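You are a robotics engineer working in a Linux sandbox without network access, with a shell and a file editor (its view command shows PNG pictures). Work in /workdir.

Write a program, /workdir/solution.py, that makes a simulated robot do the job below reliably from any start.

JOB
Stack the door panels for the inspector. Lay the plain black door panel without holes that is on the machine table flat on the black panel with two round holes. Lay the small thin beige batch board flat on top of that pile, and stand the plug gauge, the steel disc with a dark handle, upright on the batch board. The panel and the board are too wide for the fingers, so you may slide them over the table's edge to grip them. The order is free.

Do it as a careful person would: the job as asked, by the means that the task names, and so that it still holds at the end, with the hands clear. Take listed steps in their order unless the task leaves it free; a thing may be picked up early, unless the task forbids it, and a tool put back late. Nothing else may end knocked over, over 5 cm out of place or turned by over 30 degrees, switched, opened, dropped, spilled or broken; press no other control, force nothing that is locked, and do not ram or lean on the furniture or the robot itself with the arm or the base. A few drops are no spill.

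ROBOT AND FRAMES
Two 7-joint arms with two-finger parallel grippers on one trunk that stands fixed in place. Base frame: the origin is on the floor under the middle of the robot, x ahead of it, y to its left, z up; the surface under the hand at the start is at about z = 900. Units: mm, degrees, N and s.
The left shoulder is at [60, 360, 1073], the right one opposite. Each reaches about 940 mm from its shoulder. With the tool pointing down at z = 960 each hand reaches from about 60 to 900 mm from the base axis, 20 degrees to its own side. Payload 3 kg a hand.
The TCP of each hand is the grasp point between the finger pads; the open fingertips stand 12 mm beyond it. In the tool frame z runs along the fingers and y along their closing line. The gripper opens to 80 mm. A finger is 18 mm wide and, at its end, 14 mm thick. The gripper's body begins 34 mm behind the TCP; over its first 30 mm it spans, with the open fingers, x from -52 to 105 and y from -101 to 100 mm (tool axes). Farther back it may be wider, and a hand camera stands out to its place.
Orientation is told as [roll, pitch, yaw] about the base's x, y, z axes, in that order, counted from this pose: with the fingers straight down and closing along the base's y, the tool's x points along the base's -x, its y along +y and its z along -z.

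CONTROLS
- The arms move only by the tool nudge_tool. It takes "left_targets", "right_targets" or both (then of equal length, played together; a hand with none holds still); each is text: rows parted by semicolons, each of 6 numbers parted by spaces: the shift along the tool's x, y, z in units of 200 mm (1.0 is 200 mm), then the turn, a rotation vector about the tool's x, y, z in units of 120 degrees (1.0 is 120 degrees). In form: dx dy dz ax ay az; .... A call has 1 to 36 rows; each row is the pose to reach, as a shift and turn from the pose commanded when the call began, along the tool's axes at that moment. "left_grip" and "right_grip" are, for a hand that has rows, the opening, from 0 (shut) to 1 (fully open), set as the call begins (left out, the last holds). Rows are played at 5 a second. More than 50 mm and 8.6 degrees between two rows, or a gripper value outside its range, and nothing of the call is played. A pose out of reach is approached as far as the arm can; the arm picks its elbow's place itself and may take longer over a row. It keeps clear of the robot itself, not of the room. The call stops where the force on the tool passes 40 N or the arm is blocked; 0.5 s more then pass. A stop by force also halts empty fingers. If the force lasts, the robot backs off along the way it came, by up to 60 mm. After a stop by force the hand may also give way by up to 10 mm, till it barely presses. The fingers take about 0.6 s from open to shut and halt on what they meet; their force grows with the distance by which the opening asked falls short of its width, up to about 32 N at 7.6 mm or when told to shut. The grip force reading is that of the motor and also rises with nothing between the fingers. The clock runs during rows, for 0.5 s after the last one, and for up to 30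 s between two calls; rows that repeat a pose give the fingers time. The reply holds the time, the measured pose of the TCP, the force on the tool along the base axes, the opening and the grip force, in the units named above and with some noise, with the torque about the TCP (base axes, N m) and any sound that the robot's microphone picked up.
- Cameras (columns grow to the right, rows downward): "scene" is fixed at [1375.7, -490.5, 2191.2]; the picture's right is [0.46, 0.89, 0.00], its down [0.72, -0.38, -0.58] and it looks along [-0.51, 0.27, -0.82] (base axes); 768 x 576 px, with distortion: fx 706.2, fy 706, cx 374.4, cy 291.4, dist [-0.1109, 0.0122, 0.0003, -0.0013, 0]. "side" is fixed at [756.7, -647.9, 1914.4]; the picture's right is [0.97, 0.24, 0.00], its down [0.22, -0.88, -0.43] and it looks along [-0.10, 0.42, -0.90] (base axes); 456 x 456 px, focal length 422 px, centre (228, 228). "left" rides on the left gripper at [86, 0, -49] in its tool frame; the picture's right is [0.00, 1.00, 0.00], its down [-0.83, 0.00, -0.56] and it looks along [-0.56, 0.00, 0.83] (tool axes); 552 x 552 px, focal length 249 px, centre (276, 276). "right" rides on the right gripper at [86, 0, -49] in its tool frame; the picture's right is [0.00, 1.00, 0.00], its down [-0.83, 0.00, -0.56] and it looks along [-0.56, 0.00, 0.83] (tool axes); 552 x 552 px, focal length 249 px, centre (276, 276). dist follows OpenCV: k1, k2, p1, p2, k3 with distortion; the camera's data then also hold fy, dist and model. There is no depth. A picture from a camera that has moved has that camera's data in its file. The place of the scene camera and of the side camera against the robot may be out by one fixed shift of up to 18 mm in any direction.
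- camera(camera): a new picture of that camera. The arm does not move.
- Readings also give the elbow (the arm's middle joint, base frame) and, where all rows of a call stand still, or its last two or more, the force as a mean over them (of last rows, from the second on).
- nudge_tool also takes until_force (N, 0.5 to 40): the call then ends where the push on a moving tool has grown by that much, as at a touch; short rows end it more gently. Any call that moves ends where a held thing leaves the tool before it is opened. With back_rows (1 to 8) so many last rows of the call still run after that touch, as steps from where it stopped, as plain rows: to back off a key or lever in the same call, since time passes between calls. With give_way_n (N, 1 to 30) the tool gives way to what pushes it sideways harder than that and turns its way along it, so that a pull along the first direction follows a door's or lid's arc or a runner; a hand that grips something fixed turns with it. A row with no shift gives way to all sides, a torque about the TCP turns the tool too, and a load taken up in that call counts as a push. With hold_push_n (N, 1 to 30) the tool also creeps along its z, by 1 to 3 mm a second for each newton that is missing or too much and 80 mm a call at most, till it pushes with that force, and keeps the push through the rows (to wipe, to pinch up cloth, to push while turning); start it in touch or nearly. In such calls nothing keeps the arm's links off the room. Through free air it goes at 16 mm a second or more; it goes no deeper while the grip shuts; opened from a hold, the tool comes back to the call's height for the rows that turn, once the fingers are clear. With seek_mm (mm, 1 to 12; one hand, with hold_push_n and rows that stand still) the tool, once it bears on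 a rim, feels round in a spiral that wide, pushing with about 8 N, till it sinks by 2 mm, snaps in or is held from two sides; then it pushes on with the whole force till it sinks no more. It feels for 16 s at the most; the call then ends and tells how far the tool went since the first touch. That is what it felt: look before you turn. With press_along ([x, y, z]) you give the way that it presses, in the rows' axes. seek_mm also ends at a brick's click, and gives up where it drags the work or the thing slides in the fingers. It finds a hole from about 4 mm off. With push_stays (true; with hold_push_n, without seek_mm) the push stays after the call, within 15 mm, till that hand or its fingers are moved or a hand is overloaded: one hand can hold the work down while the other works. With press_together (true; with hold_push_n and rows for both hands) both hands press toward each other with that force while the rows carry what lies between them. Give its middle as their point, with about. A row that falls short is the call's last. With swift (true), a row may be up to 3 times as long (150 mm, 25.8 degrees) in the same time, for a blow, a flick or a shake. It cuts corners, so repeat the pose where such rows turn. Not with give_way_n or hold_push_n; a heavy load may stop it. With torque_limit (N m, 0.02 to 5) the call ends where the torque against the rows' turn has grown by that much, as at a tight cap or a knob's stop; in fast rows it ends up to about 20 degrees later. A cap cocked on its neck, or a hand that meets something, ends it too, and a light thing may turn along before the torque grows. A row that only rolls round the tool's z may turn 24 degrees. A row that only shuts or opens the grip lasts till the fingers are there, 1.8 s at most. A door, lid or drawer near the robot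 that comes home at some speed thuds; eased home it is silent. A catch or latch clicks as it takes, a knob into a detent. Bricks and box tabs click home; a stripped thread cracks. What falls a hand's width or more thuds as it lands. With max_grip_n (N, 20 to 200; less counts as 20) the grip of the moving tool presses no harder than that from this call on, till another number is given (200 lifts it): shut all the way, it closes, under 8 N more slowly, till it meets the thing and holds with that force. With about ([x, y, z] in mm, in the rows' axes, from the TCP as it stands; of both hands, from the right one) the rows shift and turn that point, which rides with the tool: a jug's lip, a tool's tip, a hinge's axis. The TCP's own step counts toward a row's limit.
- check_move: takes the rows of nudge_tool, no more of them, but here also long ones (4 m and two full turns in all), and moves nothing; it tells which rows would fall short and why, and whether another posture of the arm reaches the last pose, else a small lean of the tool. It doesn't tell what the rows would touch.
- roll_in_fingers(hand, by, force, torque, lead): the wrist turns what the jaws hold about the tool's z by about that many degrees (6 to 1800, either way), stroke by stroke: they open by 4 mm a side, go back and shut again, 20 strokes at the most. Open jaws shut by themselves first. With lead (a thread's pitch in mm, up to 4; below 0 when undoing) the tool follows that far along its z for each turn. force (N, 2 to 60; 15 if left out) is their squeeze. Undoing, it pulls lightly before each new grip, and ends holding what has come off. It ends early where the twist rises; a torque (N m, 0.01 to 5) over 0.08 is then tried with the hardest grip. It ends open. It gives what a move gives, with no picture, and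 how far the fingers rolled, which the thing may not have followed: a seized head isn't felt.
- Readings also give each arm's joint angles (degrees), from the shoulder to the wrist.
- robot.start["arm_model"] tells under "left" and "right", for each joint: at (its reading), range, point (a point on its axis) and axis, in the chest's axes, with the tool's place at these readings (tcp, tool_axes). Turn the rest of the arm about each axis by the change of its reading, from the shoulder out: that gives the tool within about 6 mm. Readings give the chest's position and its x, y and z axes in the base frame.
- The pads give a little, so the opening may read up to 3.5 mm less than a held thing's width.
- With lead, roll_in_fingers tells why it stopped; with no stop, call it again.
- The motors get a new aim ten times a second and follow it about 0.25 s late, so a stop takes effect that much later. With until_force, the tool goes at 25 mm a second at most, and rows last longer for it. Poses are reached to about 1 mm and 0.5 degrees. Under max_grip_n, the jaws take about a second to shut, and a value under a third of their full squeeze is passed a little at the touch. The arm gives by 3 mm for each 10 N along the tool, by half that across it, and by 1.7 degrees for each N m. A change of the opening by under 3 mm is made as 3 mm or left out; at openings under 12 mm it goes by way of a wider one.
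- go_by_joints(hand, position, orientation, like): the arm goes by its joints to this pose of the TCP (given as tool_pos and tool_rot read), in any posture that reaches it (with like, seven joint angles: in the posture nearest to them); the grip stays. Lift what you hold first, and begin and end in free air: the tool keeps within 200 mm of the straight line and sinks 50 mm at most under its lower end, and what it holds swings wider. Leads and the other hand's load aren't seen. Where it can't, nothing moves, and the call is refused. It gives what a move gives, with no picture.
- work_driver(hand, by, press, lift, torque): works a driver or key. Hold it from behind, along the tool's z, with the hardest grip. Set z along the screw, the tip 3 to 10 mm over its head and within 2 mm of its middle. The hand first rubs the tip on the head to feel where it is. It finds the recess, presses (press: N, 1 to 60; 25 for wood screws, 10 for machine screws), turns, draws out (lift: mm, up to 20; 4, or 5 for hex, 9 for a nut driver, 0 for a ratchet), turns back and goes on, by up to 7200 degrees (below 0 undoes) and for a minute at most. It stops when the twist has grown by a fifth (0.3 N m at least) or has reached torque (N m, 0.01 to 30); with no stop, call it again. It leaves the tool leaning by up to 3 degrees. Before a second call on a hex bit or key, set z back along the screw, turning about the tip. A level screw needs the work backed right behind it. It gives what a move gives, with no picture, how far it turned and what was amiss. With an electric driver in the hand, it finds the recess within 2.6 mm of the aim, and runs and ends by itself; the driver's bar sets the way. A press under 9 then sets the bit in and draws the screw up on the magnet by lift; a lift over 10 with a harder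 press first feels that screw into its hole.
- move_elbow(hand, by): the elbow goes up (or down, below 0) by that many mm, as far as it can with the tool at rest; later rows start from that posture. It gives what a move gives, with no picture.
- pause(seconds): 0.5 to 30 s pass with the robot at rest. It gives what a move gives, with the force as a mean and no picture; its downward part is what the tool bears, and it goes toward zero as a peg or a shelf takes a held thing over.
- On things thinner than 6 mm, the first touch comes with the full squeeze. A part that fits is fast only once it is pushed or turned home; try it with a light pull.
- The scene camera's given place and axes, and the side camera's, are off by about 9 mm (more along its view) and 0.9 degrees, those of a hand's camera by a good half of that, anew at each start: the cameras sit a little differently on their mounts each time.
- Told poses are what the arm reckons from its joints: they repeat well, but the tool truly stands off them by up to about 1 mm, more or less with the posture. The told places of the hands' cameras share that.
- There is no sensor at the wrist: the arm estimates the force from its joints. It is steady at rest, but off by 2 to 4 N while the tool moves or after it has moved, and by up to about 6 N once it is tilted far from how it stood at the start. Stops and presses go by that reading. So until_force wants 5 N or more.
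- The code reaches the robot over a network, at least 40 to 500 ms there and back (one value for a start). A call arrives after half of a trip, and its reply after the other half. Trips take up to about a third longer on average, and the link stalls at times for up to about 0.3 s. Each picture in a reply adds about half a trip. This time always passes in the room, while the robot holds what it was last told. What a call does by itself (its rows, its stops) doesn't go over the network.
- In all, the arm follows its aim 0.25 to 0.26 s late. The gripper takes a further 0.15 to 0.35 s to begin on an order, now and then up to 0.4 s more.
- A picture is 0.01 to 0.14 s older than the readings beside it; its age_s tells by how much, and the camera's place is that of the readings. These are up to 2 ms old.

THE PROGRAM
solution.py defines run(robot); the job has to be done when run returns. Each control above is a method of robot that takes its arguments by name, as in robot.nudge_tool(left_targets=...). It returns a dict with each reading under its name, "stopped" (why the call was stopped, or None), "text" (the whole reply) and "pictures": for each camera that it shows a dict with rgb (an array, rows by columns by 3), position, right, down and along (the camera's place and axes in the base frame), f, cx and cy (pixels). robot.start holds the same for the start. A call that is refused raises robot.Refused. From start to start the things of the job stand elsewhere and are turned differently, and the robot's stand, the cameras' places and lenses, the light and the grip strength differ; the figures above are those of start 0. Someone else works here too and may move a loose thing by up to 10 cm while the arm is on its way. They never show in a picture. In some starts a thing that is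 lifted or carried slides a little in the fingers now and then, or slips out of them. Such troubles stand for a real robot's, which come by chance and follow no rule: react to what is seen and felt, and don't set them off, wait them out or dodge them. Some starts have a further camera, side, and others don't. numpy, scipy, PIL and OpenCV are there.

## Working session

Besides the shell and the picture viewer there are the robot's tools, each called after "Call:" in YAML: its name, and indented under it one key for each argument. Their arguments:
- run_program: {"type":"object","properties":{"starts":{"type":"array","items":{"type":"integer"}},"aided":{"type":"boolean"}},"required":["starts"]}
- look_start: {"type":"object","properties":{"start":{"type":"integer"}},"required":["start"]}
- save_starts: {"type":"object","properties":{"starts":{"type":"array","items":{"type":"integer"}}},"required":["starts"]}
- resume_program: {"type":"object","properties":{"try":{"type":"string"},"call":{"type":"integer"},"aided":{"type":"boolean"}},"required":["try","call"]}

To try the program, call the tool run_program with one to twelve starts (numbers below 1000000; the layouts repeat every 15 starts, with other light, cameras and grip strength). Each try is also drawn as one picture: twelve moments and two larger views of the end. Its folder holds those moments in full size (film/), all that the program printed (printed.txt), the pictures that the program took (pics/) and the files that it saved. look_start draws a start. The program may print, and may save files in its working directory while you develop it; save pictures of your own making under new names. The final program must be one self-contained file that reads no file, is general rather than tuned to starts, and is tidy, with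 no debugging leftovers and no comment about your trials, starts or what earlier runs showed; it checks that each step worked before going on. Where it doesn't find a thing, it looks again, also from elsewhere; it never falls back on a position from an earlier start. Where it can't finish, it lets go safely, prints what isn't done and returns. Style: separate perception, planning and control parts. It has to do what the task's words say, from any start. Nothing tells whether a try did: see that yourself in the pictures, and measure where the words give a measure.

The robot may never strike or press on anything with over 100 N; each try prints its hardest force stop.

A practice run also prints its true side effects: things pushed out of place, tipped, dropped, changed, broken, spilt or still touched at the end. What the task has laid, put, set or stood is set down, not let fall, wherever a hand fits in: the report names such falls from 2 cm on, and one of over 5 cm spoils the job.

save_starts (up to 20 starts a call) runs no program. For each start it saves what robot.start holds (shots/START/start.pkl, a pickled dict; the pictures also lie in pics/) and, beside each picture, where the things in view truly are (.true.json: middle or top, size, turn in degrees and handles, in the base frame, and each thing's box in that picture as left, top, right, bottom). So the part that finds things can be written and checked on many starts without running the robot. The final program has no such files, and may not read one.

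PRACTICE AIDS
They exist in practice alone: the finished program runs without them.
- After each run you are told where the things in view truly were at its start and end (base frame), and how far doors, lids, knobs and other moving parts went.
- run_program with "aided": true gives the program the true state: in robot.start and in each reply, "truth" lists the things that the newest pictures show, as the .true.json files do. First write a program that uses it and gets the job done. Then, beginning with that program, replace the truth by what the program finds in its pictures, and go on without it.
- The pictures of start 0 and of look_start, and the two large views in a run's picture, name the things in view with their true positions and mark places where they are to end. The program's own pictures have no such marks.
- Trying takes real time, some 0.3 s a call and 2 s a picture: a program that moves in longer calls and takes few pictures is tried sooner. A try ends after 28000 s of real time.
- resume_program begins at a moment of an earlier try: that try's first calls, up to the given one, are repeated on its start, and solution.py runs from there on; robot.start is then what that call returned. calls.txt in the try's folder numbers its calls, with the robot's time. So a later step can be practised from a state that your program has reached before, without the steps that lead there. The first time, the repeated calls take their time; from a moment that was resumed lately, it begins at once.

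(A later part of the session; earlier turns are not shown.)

Call:
run_program:
  starts: [512,518,519,520,521]
  aided: true

```text
start 512: the program ran to its end; ended at 1105 s after 406 calls; force stops 0; side effects: none; picture: runs/038_start512/film.png
truly, at the start (base frame, mm): door panel middle [266.0, 658.0, 909.0], turned 57.0 degrees; bored door panel middle [562.0, 377.0, 909.0], turned 133.0 degrees; batch board middle [887.0, 118.0, 903.0], turned 89.0 degrees; plug gauge middle [774.0, 687.0, 938.0], turned -2.0 degrees; second cup bit middle [202.0, 710.0, 1102.0], turned to 0.0 degrees (shut 0.0, open 360.0); second boring head middle [201.0, 709.0, 1290.0], slid to -0.0 (shut 0.0, open 192.0); second depth wheel middle [170.0, 678.0, 1398.0], turned to 180.0 degrees (shut 0.0, open 180.0)
truly, at the end (base frame, mm): door panel middle [560.0, 376.0, 927.0], turned 133.0 degrees; bored door panel middle [562.0, 377.0, 909.0], turned 133.0 degrees; batch board middle [561.0, 377.0, 936.0], turned 134.0 degrees; plug gauge middle [561.0, 378.0, 977.0], turned 18.0 degrees; first boring head middle [29.0, 882.0, 1290.0], slid to -0.0 (shut 0.0, open 192.0); first cup bit middle [30.0, 883.0, 1102.0], turned to 0.0 degrees (shut 0.0, open 360.0); second boring head middle [201.0, 709.0, 1290.0], slid to -0.0 (shut 0.0, open 192.0); second cup bit middle [202.0, 710.0, 1102.0], turned to 0.0 degrees (shut 0.0, open 360.0); second depth wheel middle [170.0, 678.0, 1398.0], turned to 180.0 degrees (shut 0.0, open 180.0)
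truly, parts that move: second cup bit turns from 0 (shut) to 360 (open) degrees: 0 at the start, 0 to 0 on the way, 0 at the end; second boring head slides from 0 (shut) to 192 (open) mm: -0 at the start, -0 to -0 on the way, -0 at the end; second depth wheel turns from 0 (shut) to 180 (open) degrees: 180 at the start, 180 to 180 on the way, 180 at the end; first boring head slides from 0 (shut) to 192 (open) mm: -0 at the start, -0 to -0 on the way, -0 at the end; first cup bit turns from 0 (shut) to 360 (open) degrees: 0 at the start, 0 to 0 on the way, 0 at the end; bore button slides from 0 (shut) to 5 (open) mm: -0 at the start, -0 to -0 on the way, -0 at the end; motor start button slides from 0 (shut) to 5 (open) mm: -0 at the start, -0 to -0 on the way, -0 at the end; counter reset button slides from 0 (shut) to 5 (open) mm: -0 at the start, -0 to -0 on the way, -0 at the end
END calls 449 real 1304 steps 31 setbacks 1 letterings [True, True, True, True, True, True, None, False, False, False, False, None, True, True]

start 518: the program ran to its end; ended at 420 s after 183 calls; force stops 0; side effects: batch board tipped; picture: runs/038_start518/film.png
truly, at the start (base frame, mm): door panel middle [791.0, -180.0, 909.0], turned -82.0 degrees; bored door panel middle [337.0, -605.0, 909.0], turned 47.0 degrees; batch board middle [51.0, -817.0, 903.0], turned -168.0 degrees; plug gauge middle [702.0, -505.0, 938.0], turned 165.0 degrees; second cup bit middle [746.0, -238.0, 1102.0], turned to 0.0 degrees (shut 0.0, open 360.0); second boring head middle [745.0, -237.0, 1290.0], slid to -0.0 (shut 0.0, open 192.0); second depth wheel middle [713.0, -205.0, 1398.0], turned to 180.0 degrees (shut 0.0, open 180.0); first cup bit middle [918.0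, -65.0, 1102.0], turned to 0.0 degrees (shut 0.0, open 360.0)
truly, at the end (base frame, mm): door panel middle [333.0, -607.0, 927.0], turned 49.0 degrees; bored door panel middle [336.0, -605.0, 909.0], turned 47.0 degrees; batch board middle [333.0, -609.0, 936.0], turned -141.0 degrees; plug gauge middle [333.0, -610.0, 977.0], turned 145.0 degrees
truly, parts that move: second cup bit turns from 0 (shut) to 360 (open) degrees: 0 at the start, 0 to 0 on the way, 0 at the end; second boring head slides from 0 (shut) to 192 (open) mm: -0 at the start, -0 to -0 on the way, -0 at the end; second depth wheel turns from 0 (shut) to 180 (open) degrees: 180 at the start, 180 to 180 on the way, 180 at the end; first cup bit turns from 0 (shut) to 360 (open) degrees: 0 at the start, 0 to 0 on the way, 0 at the end; first boring head slides from 0 (shut) to 192 (open) mm: -0 at the start, -0 to -0 on the way, -0 at the end; hinge arm turns from 0 (shut) to 100 (open) degrees: -0 at the start, -0 to -0 on the way, -0 at the end; bore button slides from 0 (shut) to 5 (open) mm: -0 at the start, -0 to -0 on the way, -0 at the end; motor start button slides from 0 (shut) to 5 (open) mm: -0 at the start, -0 to -0 on the way, -0 at the end
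END calls 199 real 423 steps 14 setbacks 1 letterings [True, True, True, True, None, False, False]

start 519: the program ran to its end; ended at 386 s after 184 calls; force stops 0; side effects: batch board tipped; picture: runs/038_start519/film.png
truly, at the start (base frame, mm): door panel middle [569.0, 236.0, 909.0], turned -115.0 degrees; bored door panel middle [579.0, -190.0, 909.0], turned -96.0 degrees; batch board middle [522.0, -554.0, 903.0], turned 40.0 degrees; plug gauge middle [820.0, -275.0, 938.0], turned -150.0 degrees; second cup bit middle [596.0, 309.0, 1102.0], turned to 0.0 degrees (shut 0.0, open 360.0); second boring head middle [594.0, 309.0, 1290.0], slid to -0.0 (shut 0.0, open 192.0); second depth wheel middle [550.0, 309.0, 1398.0], turned to 180.0 degrees (shut 0.0, open 180.0)
truly, at the end (base frame, mm): door panel middle [573.0, -189.0, 927.0], turned -96.0 degrees; bored door panel middle [579.0, -190.0, 909.0], turned -96.0 degrees; batch board middle [573.0, -189.0, 936.0], turned 74.0 degrees; plug gauge middle [571.0, -191.0, 977.0], turned -110.0 degrees
truly, parts that move: second cup bit turns from 0 (shut) to 360 (open) degrees: 0 at the start, 0 to 0 on the way, 0 at the end; second boring head slides from 0 (shut) to 192 (open) mm: -0 at the start, -0 to -0 on the way, -0 at the end; second depth wheel turns from 0 (shut) to 180 (open) degrees: 180 at the start, 180 to 180 on the way, 180 at the end; first boring head slides from 0 (shut) to 192 (open) mm: -0 at the start, -0 to -0 on the way, -0 at the end; first cup bit turns from 0 (shut) to 360 (open) degrees: 0 at the start, 0 to 0 on the way, 0 at the end; hinge arm turns from 0 (shut) to 100 (open) degrees: -0 at the start, -0 to -0 on the way, -0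 at the end; hinge arm turns from 0 (shut) to 100 (open) degrees: -0 at the start, -0 to -0 on the way, -0 at the end; hinge arm turns from 0 (shut) to 100 (open) degrees: -0 at the start, -0 to -0 on the way, -0 at the end
END calls 198 real 388 steps 13 setbacks 1 letterings [True, True, True, None, False]

start 520: the program ran to its end; ended at 596 s after 288 calls; force stops 1, the hardest at 40 N; side effects: none; picture: runs/038_start520/film.png
truly, at the start (base frame, mm): door panel middle [609.0, 604.0, 909.0], turned -88.0 degrees; bored door panel middle [605.0, -56.0, 909.0], turned -50.0 degrees; batch board middle [507.0, -390.0, 903.0], turned 25.0 degrees; plug gauge middle [870.0, 188.0, 938.0], turned -5.0 degrees; second cup bit middle [596.0, 609.0, 1102.0], turned to 0.0 degrees (shut 0.0, open 360.0); second boring head middle [594.0, 609.0, 1290.0], slid to -0.0 (shut 0.0, open 192.0)
truly, at the end (base frame, mm): door panel middle [612.0, -55.0, 927.0], turned -51.0 degrees; bored door panel middle [605.0, -56.0, 909.0], turned -50.0 degrees; batch board middle [611.0, -55.0, 936.0], turned -61.0 degrees; plug gauge middle [615.0, -54.0, 977.0], turned -166.0 degrees
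truly, parts that move: second cup bit turns from 0 (shut) to 360 (open) degrees: 0 at the start, 0 to 0 on the way, 0 at the end; second boring head slides from 0 (shut) to 192 (open) mm: -0 at the start, -0 to -0 on the way, -0 at the end; second depth wheel turns from 0 (shut) to 180 (open) degrees: 180 at the start, 180 to 180 on the way, 180 at the end; first boring head slides from 0 (shut) to 192 (open) mm: -0 at the start, -0 to -0 on the way, -0 at the end; hinge arm turns from 0 (shut) to 100 (open) degrees: -0 at the start, -0 to -0 on the way, -0 at the end; hinge arm turns from 0 (shut) to 100 (open) degrees: -0 at the start, -0 to -0 on the way, -0 at the end; hinge arm turns from 0 (shut) to 100 (open) degrees: -0 at the start, -0 to -0 on the way, -0 at the end; hinge arm turns from 0 (shut) to 100 (open) degrees: -0 at the start, -0 to -0 on the way, -0 at the end
END calls 307 real 567 steps 17 setbacks 0 letterings [True, True, True, None, False, None, True]

start 521: the program ran to its end; ended at 472 s after 209 calls; force stops 0; side effects: batch board tipped; picture: runs/038_start521/film.png
truly, at the start (base frame, mm): door panel middle [560.0, 481.0, 909.0], turned -99.0 degrees; bored door panel middle [645.0, -176.0, 909.0], turned 101.0 degrees; batch board middle [538.0, -471.0, 903.0], turned 23.0 degrees; plug gauge middle [642.0, 191.0, 938.0], turned -99.0 degrees; second cup bit middle [496.0, 409.0, 1102.0], turned to 0.0 degrees (shut 0.0, open 360.0); second boring head middle [494.0, 409.0, 1290.0], slid to -0.0 (shut 0.0, open 192.0); second depth wheel middle [450.0, 409.0, 1398.0], turned to 180.0 degrees (shut 0.0, open 180.0); bore button middle [904.0, -5.0, 1085.0], slid to -0.0 (shut 0.0, open 5.0);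 second head switch middle [899.0, -285.0, 1085.0], turned to 90.0 degrees (shut 0.0, open 90.0); drill head switch middle [899.0, -345.0, 1085.0], turned to 0.0 degrees (shut 0.0, open 90.0); first head switch middle [899.0, -225.0, 1085.0], turned to 90.0 degrees (shut 0.0, open 90.0); emergency stop button middle [883.0, -420.0, 1090.0], slid to 0.0 (shut 0.0, open 12.0)
truly, at the end (base frame, mm): door panel middle [638.0, -178.0, 927.0], turned -79.0 degrees; bored door panel middle [645.0, -176.0, 909.0], turned 101.0 degrees; batch board middle [640.0, -180.0, 936.0], turned 91.0 degrees; plug gauge middle [640.0, -181.0, 977.0], turned -159.0 degrees
truly, parts that move: second cup bit turns from 0 (shut) to 360 (open) degrees: 0 at the start, 0 to 0 on the way, 0 at the end; second boring head slides from 0 (shut) to 192 (open) mm: -0 at the start, -0 to -0 on the way, -0 at the end; second depth wheel turns from 0 (shut) to 180 (open) degrees: 180 at the start, 180 to 180 on the way, 180 at the end; bore button slides from 0 (shut) to 5 (open) mm: -0 at the start, -0 to -0 on the way, -0 at the end; second head switch turns from 0 (shut) to 90 (open) degrees: 90 at the start, 90 to 90 on the way, 90 at the end; drill head switch turns from 0 (shut) to 90 (open) degrees: 0 at the start, 0 to 0 on the way, 0 at the end; first head switch turns from 0 (shut) to 90 (open) degrees: 90 at the start, 90 to 90 on the way, 90 at the end; emergency stop button slides from 0 (shut) to 12 (open) mm: 0 at the start, 0 to 0 on the way, 0 at the end
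END calls 225 real 512 steps 14 setbacks 2 letterings [True, True, True, True, None, False, False]
```

```bash
cd /workdir; cp out/final_v1.py solution.py; for s in 518 519 521; do echo "== $s"; sed -n "/fetch_flat ('board'/,/fetch_gauge/p" runs/038_start$s/notes.txt | cut -c1-170; done; echo == 512; grep -v "^held\|^lifted\|^landed\|^lowered\|^eased\|look_for" runs/038_start512/notes.txt | cut -c1-170
```

```text
== 518
STEP fetch_flat ('board',) 249.1
  stroke right presses 9 steps; cost 10 cl 30 from thing [ 0.  0. 15.]
  slid 0.2 [ 1.3 -2.2  5.4] 65.6 [1.3, -1.5, 14.4]
   [126] see R: board* [-6, -826, 903, -30] err -1,-1,0 -0.1
STEP fetch_flat ('board',) 290.5
  transfer right {'roll': -90, 'tilt': 50, 'overturn': -180} 42 46 4.4
held 6.0 44.1 [0.7, 0.2, 2.4]
lifted 6.0 43.6 [0.9, 0.7, 0.6]
STEP put_back  333.5
Setback: no free way is found for the right arm.
   [139] see : held board [28.0, -851.0, 1037.0] tilt 130
STEP deliver  333.5
   [142] see R: held board [345.0, -599.0, 1035.0] tilt 130
landed 6.0 [1.2, 1.5, 3.3]
lowered 6.0 [1.4, 1.9, 1.9]
eased [1.2, 2.1, 2.2]
STEP look_for ('board',) 360.3
   [154] see R: board* [333, -610, 937, 39] err -0,-1,1 0.1
STEP fetch_gauge  363.5
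== 519
STEP fetch_flat ('board',) 212.9
  stroke right presses 5 steps; cost 9 cl 42 from thing [-0.  0. 15.]
  slid -0.1 [1.5 0.2 5.6] 65.7 [2.5, 4.4, 7.9]
   [114] see R: board* [477, -600, 903, 15] err -0,-1,-0 -0.0
STEP fetch_flat ('board',) 250.2
  transfer right {'roll': -90, 'tilt': 50, 'overturn': -180} 30 26 0.0
held 6.0 27.2 [1.1, -0.9, -2.7]
lifted 6.0 26.6 [-0.1, 0.4, -0.8]
STEP put_back  286.6
Setback: no free way is found for the right arm.
   [125] see : held board [533.0, -592.0, 1036.0] tilt 130
STEP deliver  286.6
   [131] see R: held board [578.0, -175.0, 1034.0] tilt 130
landed 6.0 [0.5, 0.0, -1.1]
lowered 6.0 [1.0, 0.5, -1.8]
eased [1.4, 0.7, -1.8]
STEP look_for ('board',) 314.2
   [145] see R: board* [573, -190, 937, 74] err -0,-1,1 0.1
STEP fetch_gauge  319.3
== 521
STEP fetch_flat ('board',) 258.3
  stroke right presses 9 steps; cost 31 cl 31 from thing [15.  0. 15.]
  slid 0.5 [ 1.6 -0.4  5.4] 65.9 [1.9, 4.2, 8.9]
   [141] see R: board* [383, -651, 903, 15] err 2,-1,0 -0.1
STEP fetch_flat ('board',) 334.0
  transfer right {'roll': -90, 'tilt': 50, 'overturn': -180} 23 32 4.4
held 5.9 44.2 [-3.2, 4.0, 0.8]
lifted 5.9 44.2 [-0.4, 2.4, -0.4]
STEP put_back  367.9
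Setback: no free way is found for the right arm.
   [153] see : held board [424.0, -646.0, 1037.0] tilt 130
STEP deliver  367.9
   [156] see R: held board [640.0, -163.0, 1035.0] tilt 130
landed 5.9 [-2.9, 0.0, 0.6]
lowered 5.9 [-1.1, 2.2, 0.9]
eased [-1.0, 0.9, 2.1]
STEP look_for ('board',) 392.2
   [169] see R: board* [641, -180, 937, 91] err 1,-0,1 0.2
STEP fetch_gauge  394.8
== 512
   machine [ 98. 633.  42.] 2441 None
   [0] see RL: bored* [560, 375, 909, 133] err -2,-2,0 0.4 | plain+ [265, 657, 909, 57] err -1,-1,0 0.1 | board+ [884, 115, 903, 89] err -3,-3,0 0.4 | gauge+ [771, 687, 9
STEP prepare  0.0
strength [20.5, 20.6]
   [29] see L: plain* [266, 657, 909, 57] err 0,-1,0 0.1
   [35] see L: board* [888, 115, 903, 89] err 1,-3,0 0.5
   [38] see L: gauge* [775, 684, 938, 0] err 1,-3,0 0.0
STEP fetch_flat ('plain',) 76.3
  stroke left leans 9 steps; cost 152 cl 22 from thing [-46. -55.  30.]
  slid -0.8 [4.8 0.6 5.7] 79.4 [10.9, -1.8, 20.4]
   [54] see L: plain* [126, 697, 909, 30] err 1,-4,0 -0.5
STEP fetch_flat ('plain',) 131.3
  stroke left leans 15 steps; cost 150 cl 30 from thing [-40. -30.  30.]
  slid -0.6 [2.2 0.7 5.6] 79.6 [8.8, -3.7, 18.6]
   [72] see L: plain* [26, 725, 908, 17] err 2,-0,-1 -0.5
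STEP fetch_flat ('plain',) 185.6
  stroke left leans 13 steps; cost 192 cl 42 from thing [-29. -40.  32.]
  slid 0.2 [-3.5  4.7  5.8] 80.0 [-5.2, 2.9, 14.3]
   [85] see L: plain* [52, 699, 909, 17] err 2,-0,-0 -0.1
STEP fetch_flat ('plain',) 233.0
  stroke left leans 14 steps; cost 189 cl 25 from thing [-29. -40.  32.]
  slid 0.2 [-2.6  4.4  5.5] 79.6 [-4.2, 0.7, 14.3]
   [97] see L: plain* [76, 671, 909, 17] err 2,-0,-0 -0.1
STEP fetch_flat ('plain',) 279.5
  stroke left leans 19 steps; cost 197 cl 25 from thing [-29.  -5.  32.]
  slid -0.4 [0.6 1.7 6.1] 79.0 [2.2, -3.8, 16.6]
   [110] see L: plain* [50, 708, 908, 18] err 1,-1,-1 0.2
STEP fetch_flat ('plain',) 327.8
  stroke left leans 16 steps; cost 210 cl 42 from thing [-29. -40.  32.]
  slid 0.3 [-2.4  3.3  5.8] 79.6 [-3.0, 1.5, 17.0]
   [124] see L: plain* [63, 697, 909, 18] err 2,-0,-0 0.1
STEP fetch_flat ('plain',) 377.9
  stroke left leans 15 steps; cost 218 cl 42 from thing [-29. -40.  32.]
  slid 0.1 [1.5 3.8 5.3] 80.0 [6.6, 2.8, 16.8]
   [136] see L: plain* [56, 691, 909, 18] err 3,-1,-0 0.3
STEP fetch_flat ('plain',) 423.4
  stroke left leans 15 steps; cost 183 cl 42 from thing [-29. -40.  32.]
  slid -0.0 [0.5 1.3 5.6] 79.4 [2.9, -3.1, 17.3]
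   [149] see L: plain* [23, 723, 909, 19] err 2,0,-0 -0.3
STEP fetch_flat ('plain',) 470.6
  stroke left leans 13 steps; cost 192 cl 43 from thing [-29. -40.  32.]
  slid -0.1 [-2.6  3.1  5.7] 79.8 [0.6, 1.9, 16.1]
   [162] see L: plain* [49, 697, 909, 18] err 2,-1,-0 0.1
STEP fetch_flat ('plain',) 517.8
  stroke left leans 15 steps; cost 183 cl 28 from thing [-29. -40.  32.]
  slid -0.1 [-2.3  4.1  5.8] 79.8 [-3.2, 2.3, 18.4]
   [175] see L: plain* [77, 668, 909, 17] err 1,-1,-0 0.5
STEP fetch_flat ('plain',) 566.4
  stroke left pinches 18 steps; cost 117 cl 13 from thing [ 0. 88. 19.]
  slid 1.5 [ 0.3  0.1 -0.4] 51.2 [2.9, -1.1, -0.4]
   [195] see L: plain* [54, 701, 909, 99] err 1,0,-0 0.0
STEP fetch_flat ('plain',) 626.0
  transfer left {'roll': -90, 'tilt': 30, 'overturn': 0} 34 25 10.0
   [221] see L: held plain [561.0, 377.0, 1028.0] tilt 39
   [233] see L: plain* [561, 374, 927, 133] err 1,-2,0 0.3
STEP fetch_flat ('board',) 715.7
  stroke left leans 12 steps; cost 101 cl 21 from thing [-40.  29.  28.]
  slid 1.2 [1.8 0.5 6.1] 79.8 [5.1, -2.7, 9.3]
   [246] see L: board* [665, 82, 904, 93] err 2,-3,1 -1.1
STEP fetch_flat ('board',) 768.8
  stroke left presses 10 steps; cost 8 cl 27 from thing [-0. -0. 15.]
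  slid -0.2 [ 0.4 -0.5  5.4] 65.7 [3.1, -0.7, 7.2]
   [264] see L: board* [701, 61, 904, 53] err 1,-2,1 -0.5
STEP fetch_flat ('board',) 814.0
  stroke left presses 2 steps; cost 12 cl 40 from thing [-0. -0. 15.]
  slid -0.1 [1.  0.4 5.5] 65.7 [3.3, 1.4, 9.5]
   [276] see L: board* [696, 55, 904, 48] err 2,-2,1 -0.5
STEP fetch_flat ('board',) 847.1
  transfer left {'roll': 90, 'tilt': 50, 'overturn': -180} 43 39 0.0
STEP put_back  889.1
   [309] see L: board* [697, 53, 904, 49] err 1,-2,1 -0.5
STEP fetch_flat ('board',) 918.3
  transfer left {'roll': 90, 'tilt': 50, 'overturn': -180} 43 39 0.0
   [311] MOVED board [696.0, 55.0, 903.0] -> [773.0, 67.0, 903.0] 49.0 50.0 180
   [315] see L: board+ [774, 64, 903, 50] err 1,-3,0 -0.1
Setback: the batch board is not where it was taken to be.
   [324] see L: board* [774, 64, 903, 50] err 1,-3,0 -0.3
STEP fetch_flat ('board',) 938.4
  stroke left presses 3 steps; cost 23 cl 42 from thing [ 0.  0. 15.]
  slid 0.2 [0.8 0.2 5.7] 65.5 [5.1, -1.8, 9.0]
   [341] see L: board* [732, 22, 903, 46] err 1,-3,0 -0.5
STEP fetch_flat ('board',) 978.8
  transfer left {'roll': 90, 'tilt': 50, 'overturn': -180} 43 39 0.0
   [355] see L: held board [551.0, 387.0, 1035.0] tilt 50
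   [369] see L: board* [561, 375, 937, 133] err 0,-2,1 -0.8
STEP fetch_gauge  1044.9
  transfer left {'pitch': 48, 'roll': 0, 'short': 0.0, 'below_top': 22.0} 23 44 13.3291015625
   [391] see L: held gauge [561.0, 379.0, 1013.0] tilt 0
stood [ 0.6  0.2 -0.3] 20.8 [1.8, -3.1, -0.2]
   [401] see L: gauge* [563, 376, 978, 80] err 2,-2,1 0.0
STEP retire  1096.3
Done: the pile is stacked and the hands are clear.
letterings [True, True, True, True, True, True, None, False, False, False, False, None, True, True]
```

```bash
cd /workdir && ls && ls parts dev out && cmp solution.py out/final_v1.py && echo "solution == v1" && wc -l parts/*.py solution.py && cat build.py
```

```text
build.py
dev
out
parts
pics
runs
shots
solution.py
start0
dev:
__pycache__
aided.py
brief.sh
calib.py
colstat.py
covered.py
data.py
dbg.py
dbg1.py
dbg2.py
dbg_carry.py
dbg_grid.py
facedown.py
faces.py
feas.py
final.py
fing.py
fitgauge.py
fitmach.py
follow.py
forced.py
frames.py
gq.py
harness.py
kin0.py
lint.py
logged.py
logview.py
lying.py
m2.py
m3.py
m4.py
m5.py
mach.py
mq.py
mshow.py
noside.py
notes.sh
null1.py
overlay.py
par.sh
plantest.py
predict.py
replay.py
res.py
resall.py
resan.py
resumed.py
rshow.py
sheets.py
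show.py
slidesim.py
slips.py
sol.py
squaretest.py
ss.sh
tmach.py
truth.py
tstart.py
xp.py

out:
80_job_aided.py
a.png
b.png
col.pkl
faces.pkl
final_v1.py
fing.pkl
follow.txt
gq.txt
mounts.pkl
null.pkl
predict.pkl
pt_a.txt
pt_b.txt
replay.txt
res_024_start1.pkl
res_024_start12.pkl
res_024_start2.pkl
res_024_start7.pkl
res_025_start3.pkl
res_025_start5.pkl
res_025_start9.pkl
res_026_start0.pkl
res_027_start11.pkl
res_027_start13.pkl
res_027_start6.pkl
res_027_start8.pkl
scene0.png
scene12.png
scene4.png
scene8.png
sheet.png
sheet2.png
ss_b1.txt
ss_b2.txt
ss_b2d.txt
ss_base.txt
ss_basej.txt
ss_v1.txt
ss_v2.txt

parts:
00_head.py
10_geometry.py
20_robot_model.py
30_workplace.py
40_views.py
42_shapes.py
44_search.py
45_belief.py
46_sight.py
50_space.py
52_motion.py
54_skills.py
56_looks.py
70_control.py
72_handling.py
80_job.py
solution == v1
    14 parts/00_head.py
   197 parts/10_geometry.py
   187 parts/20_robot_model.py
   107 parts/30_workplace.py
   100 parts/40_views.py
   121 parts/42_shapes.py
   201 parts/44_search.py
    80 parts/45_belief.py
   268 parts/46_sight.py
   188 parts/50_space.py
   246 parts/52_motion.py
   608 parts/54_skills.py
    50 parts/56_looks.py
   197 parts/70_control.py
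   114 parts/72_handling.py
   333 parts/80_job.py
  2974 solution.py
  5985 total
import glob,sys
def source():
    return '\n\n'.join(open(f).read().rstrip('\n')+'\n' for f in sorted(glob.glob('/workdir/parts/*.py')))
if __name__=='__main__':
    s=source(); open('/workdir/dev/sol.py','w').write(s)
    final=''.join(l for l in s.splitlines(True) if not l.rstrip().endswith('# DEV'))
    open('/workdir/dev/final.py','w').write(final)
    if 'lib' not in sys.argv: open('/workdir/solution.py','w').write(final)
```

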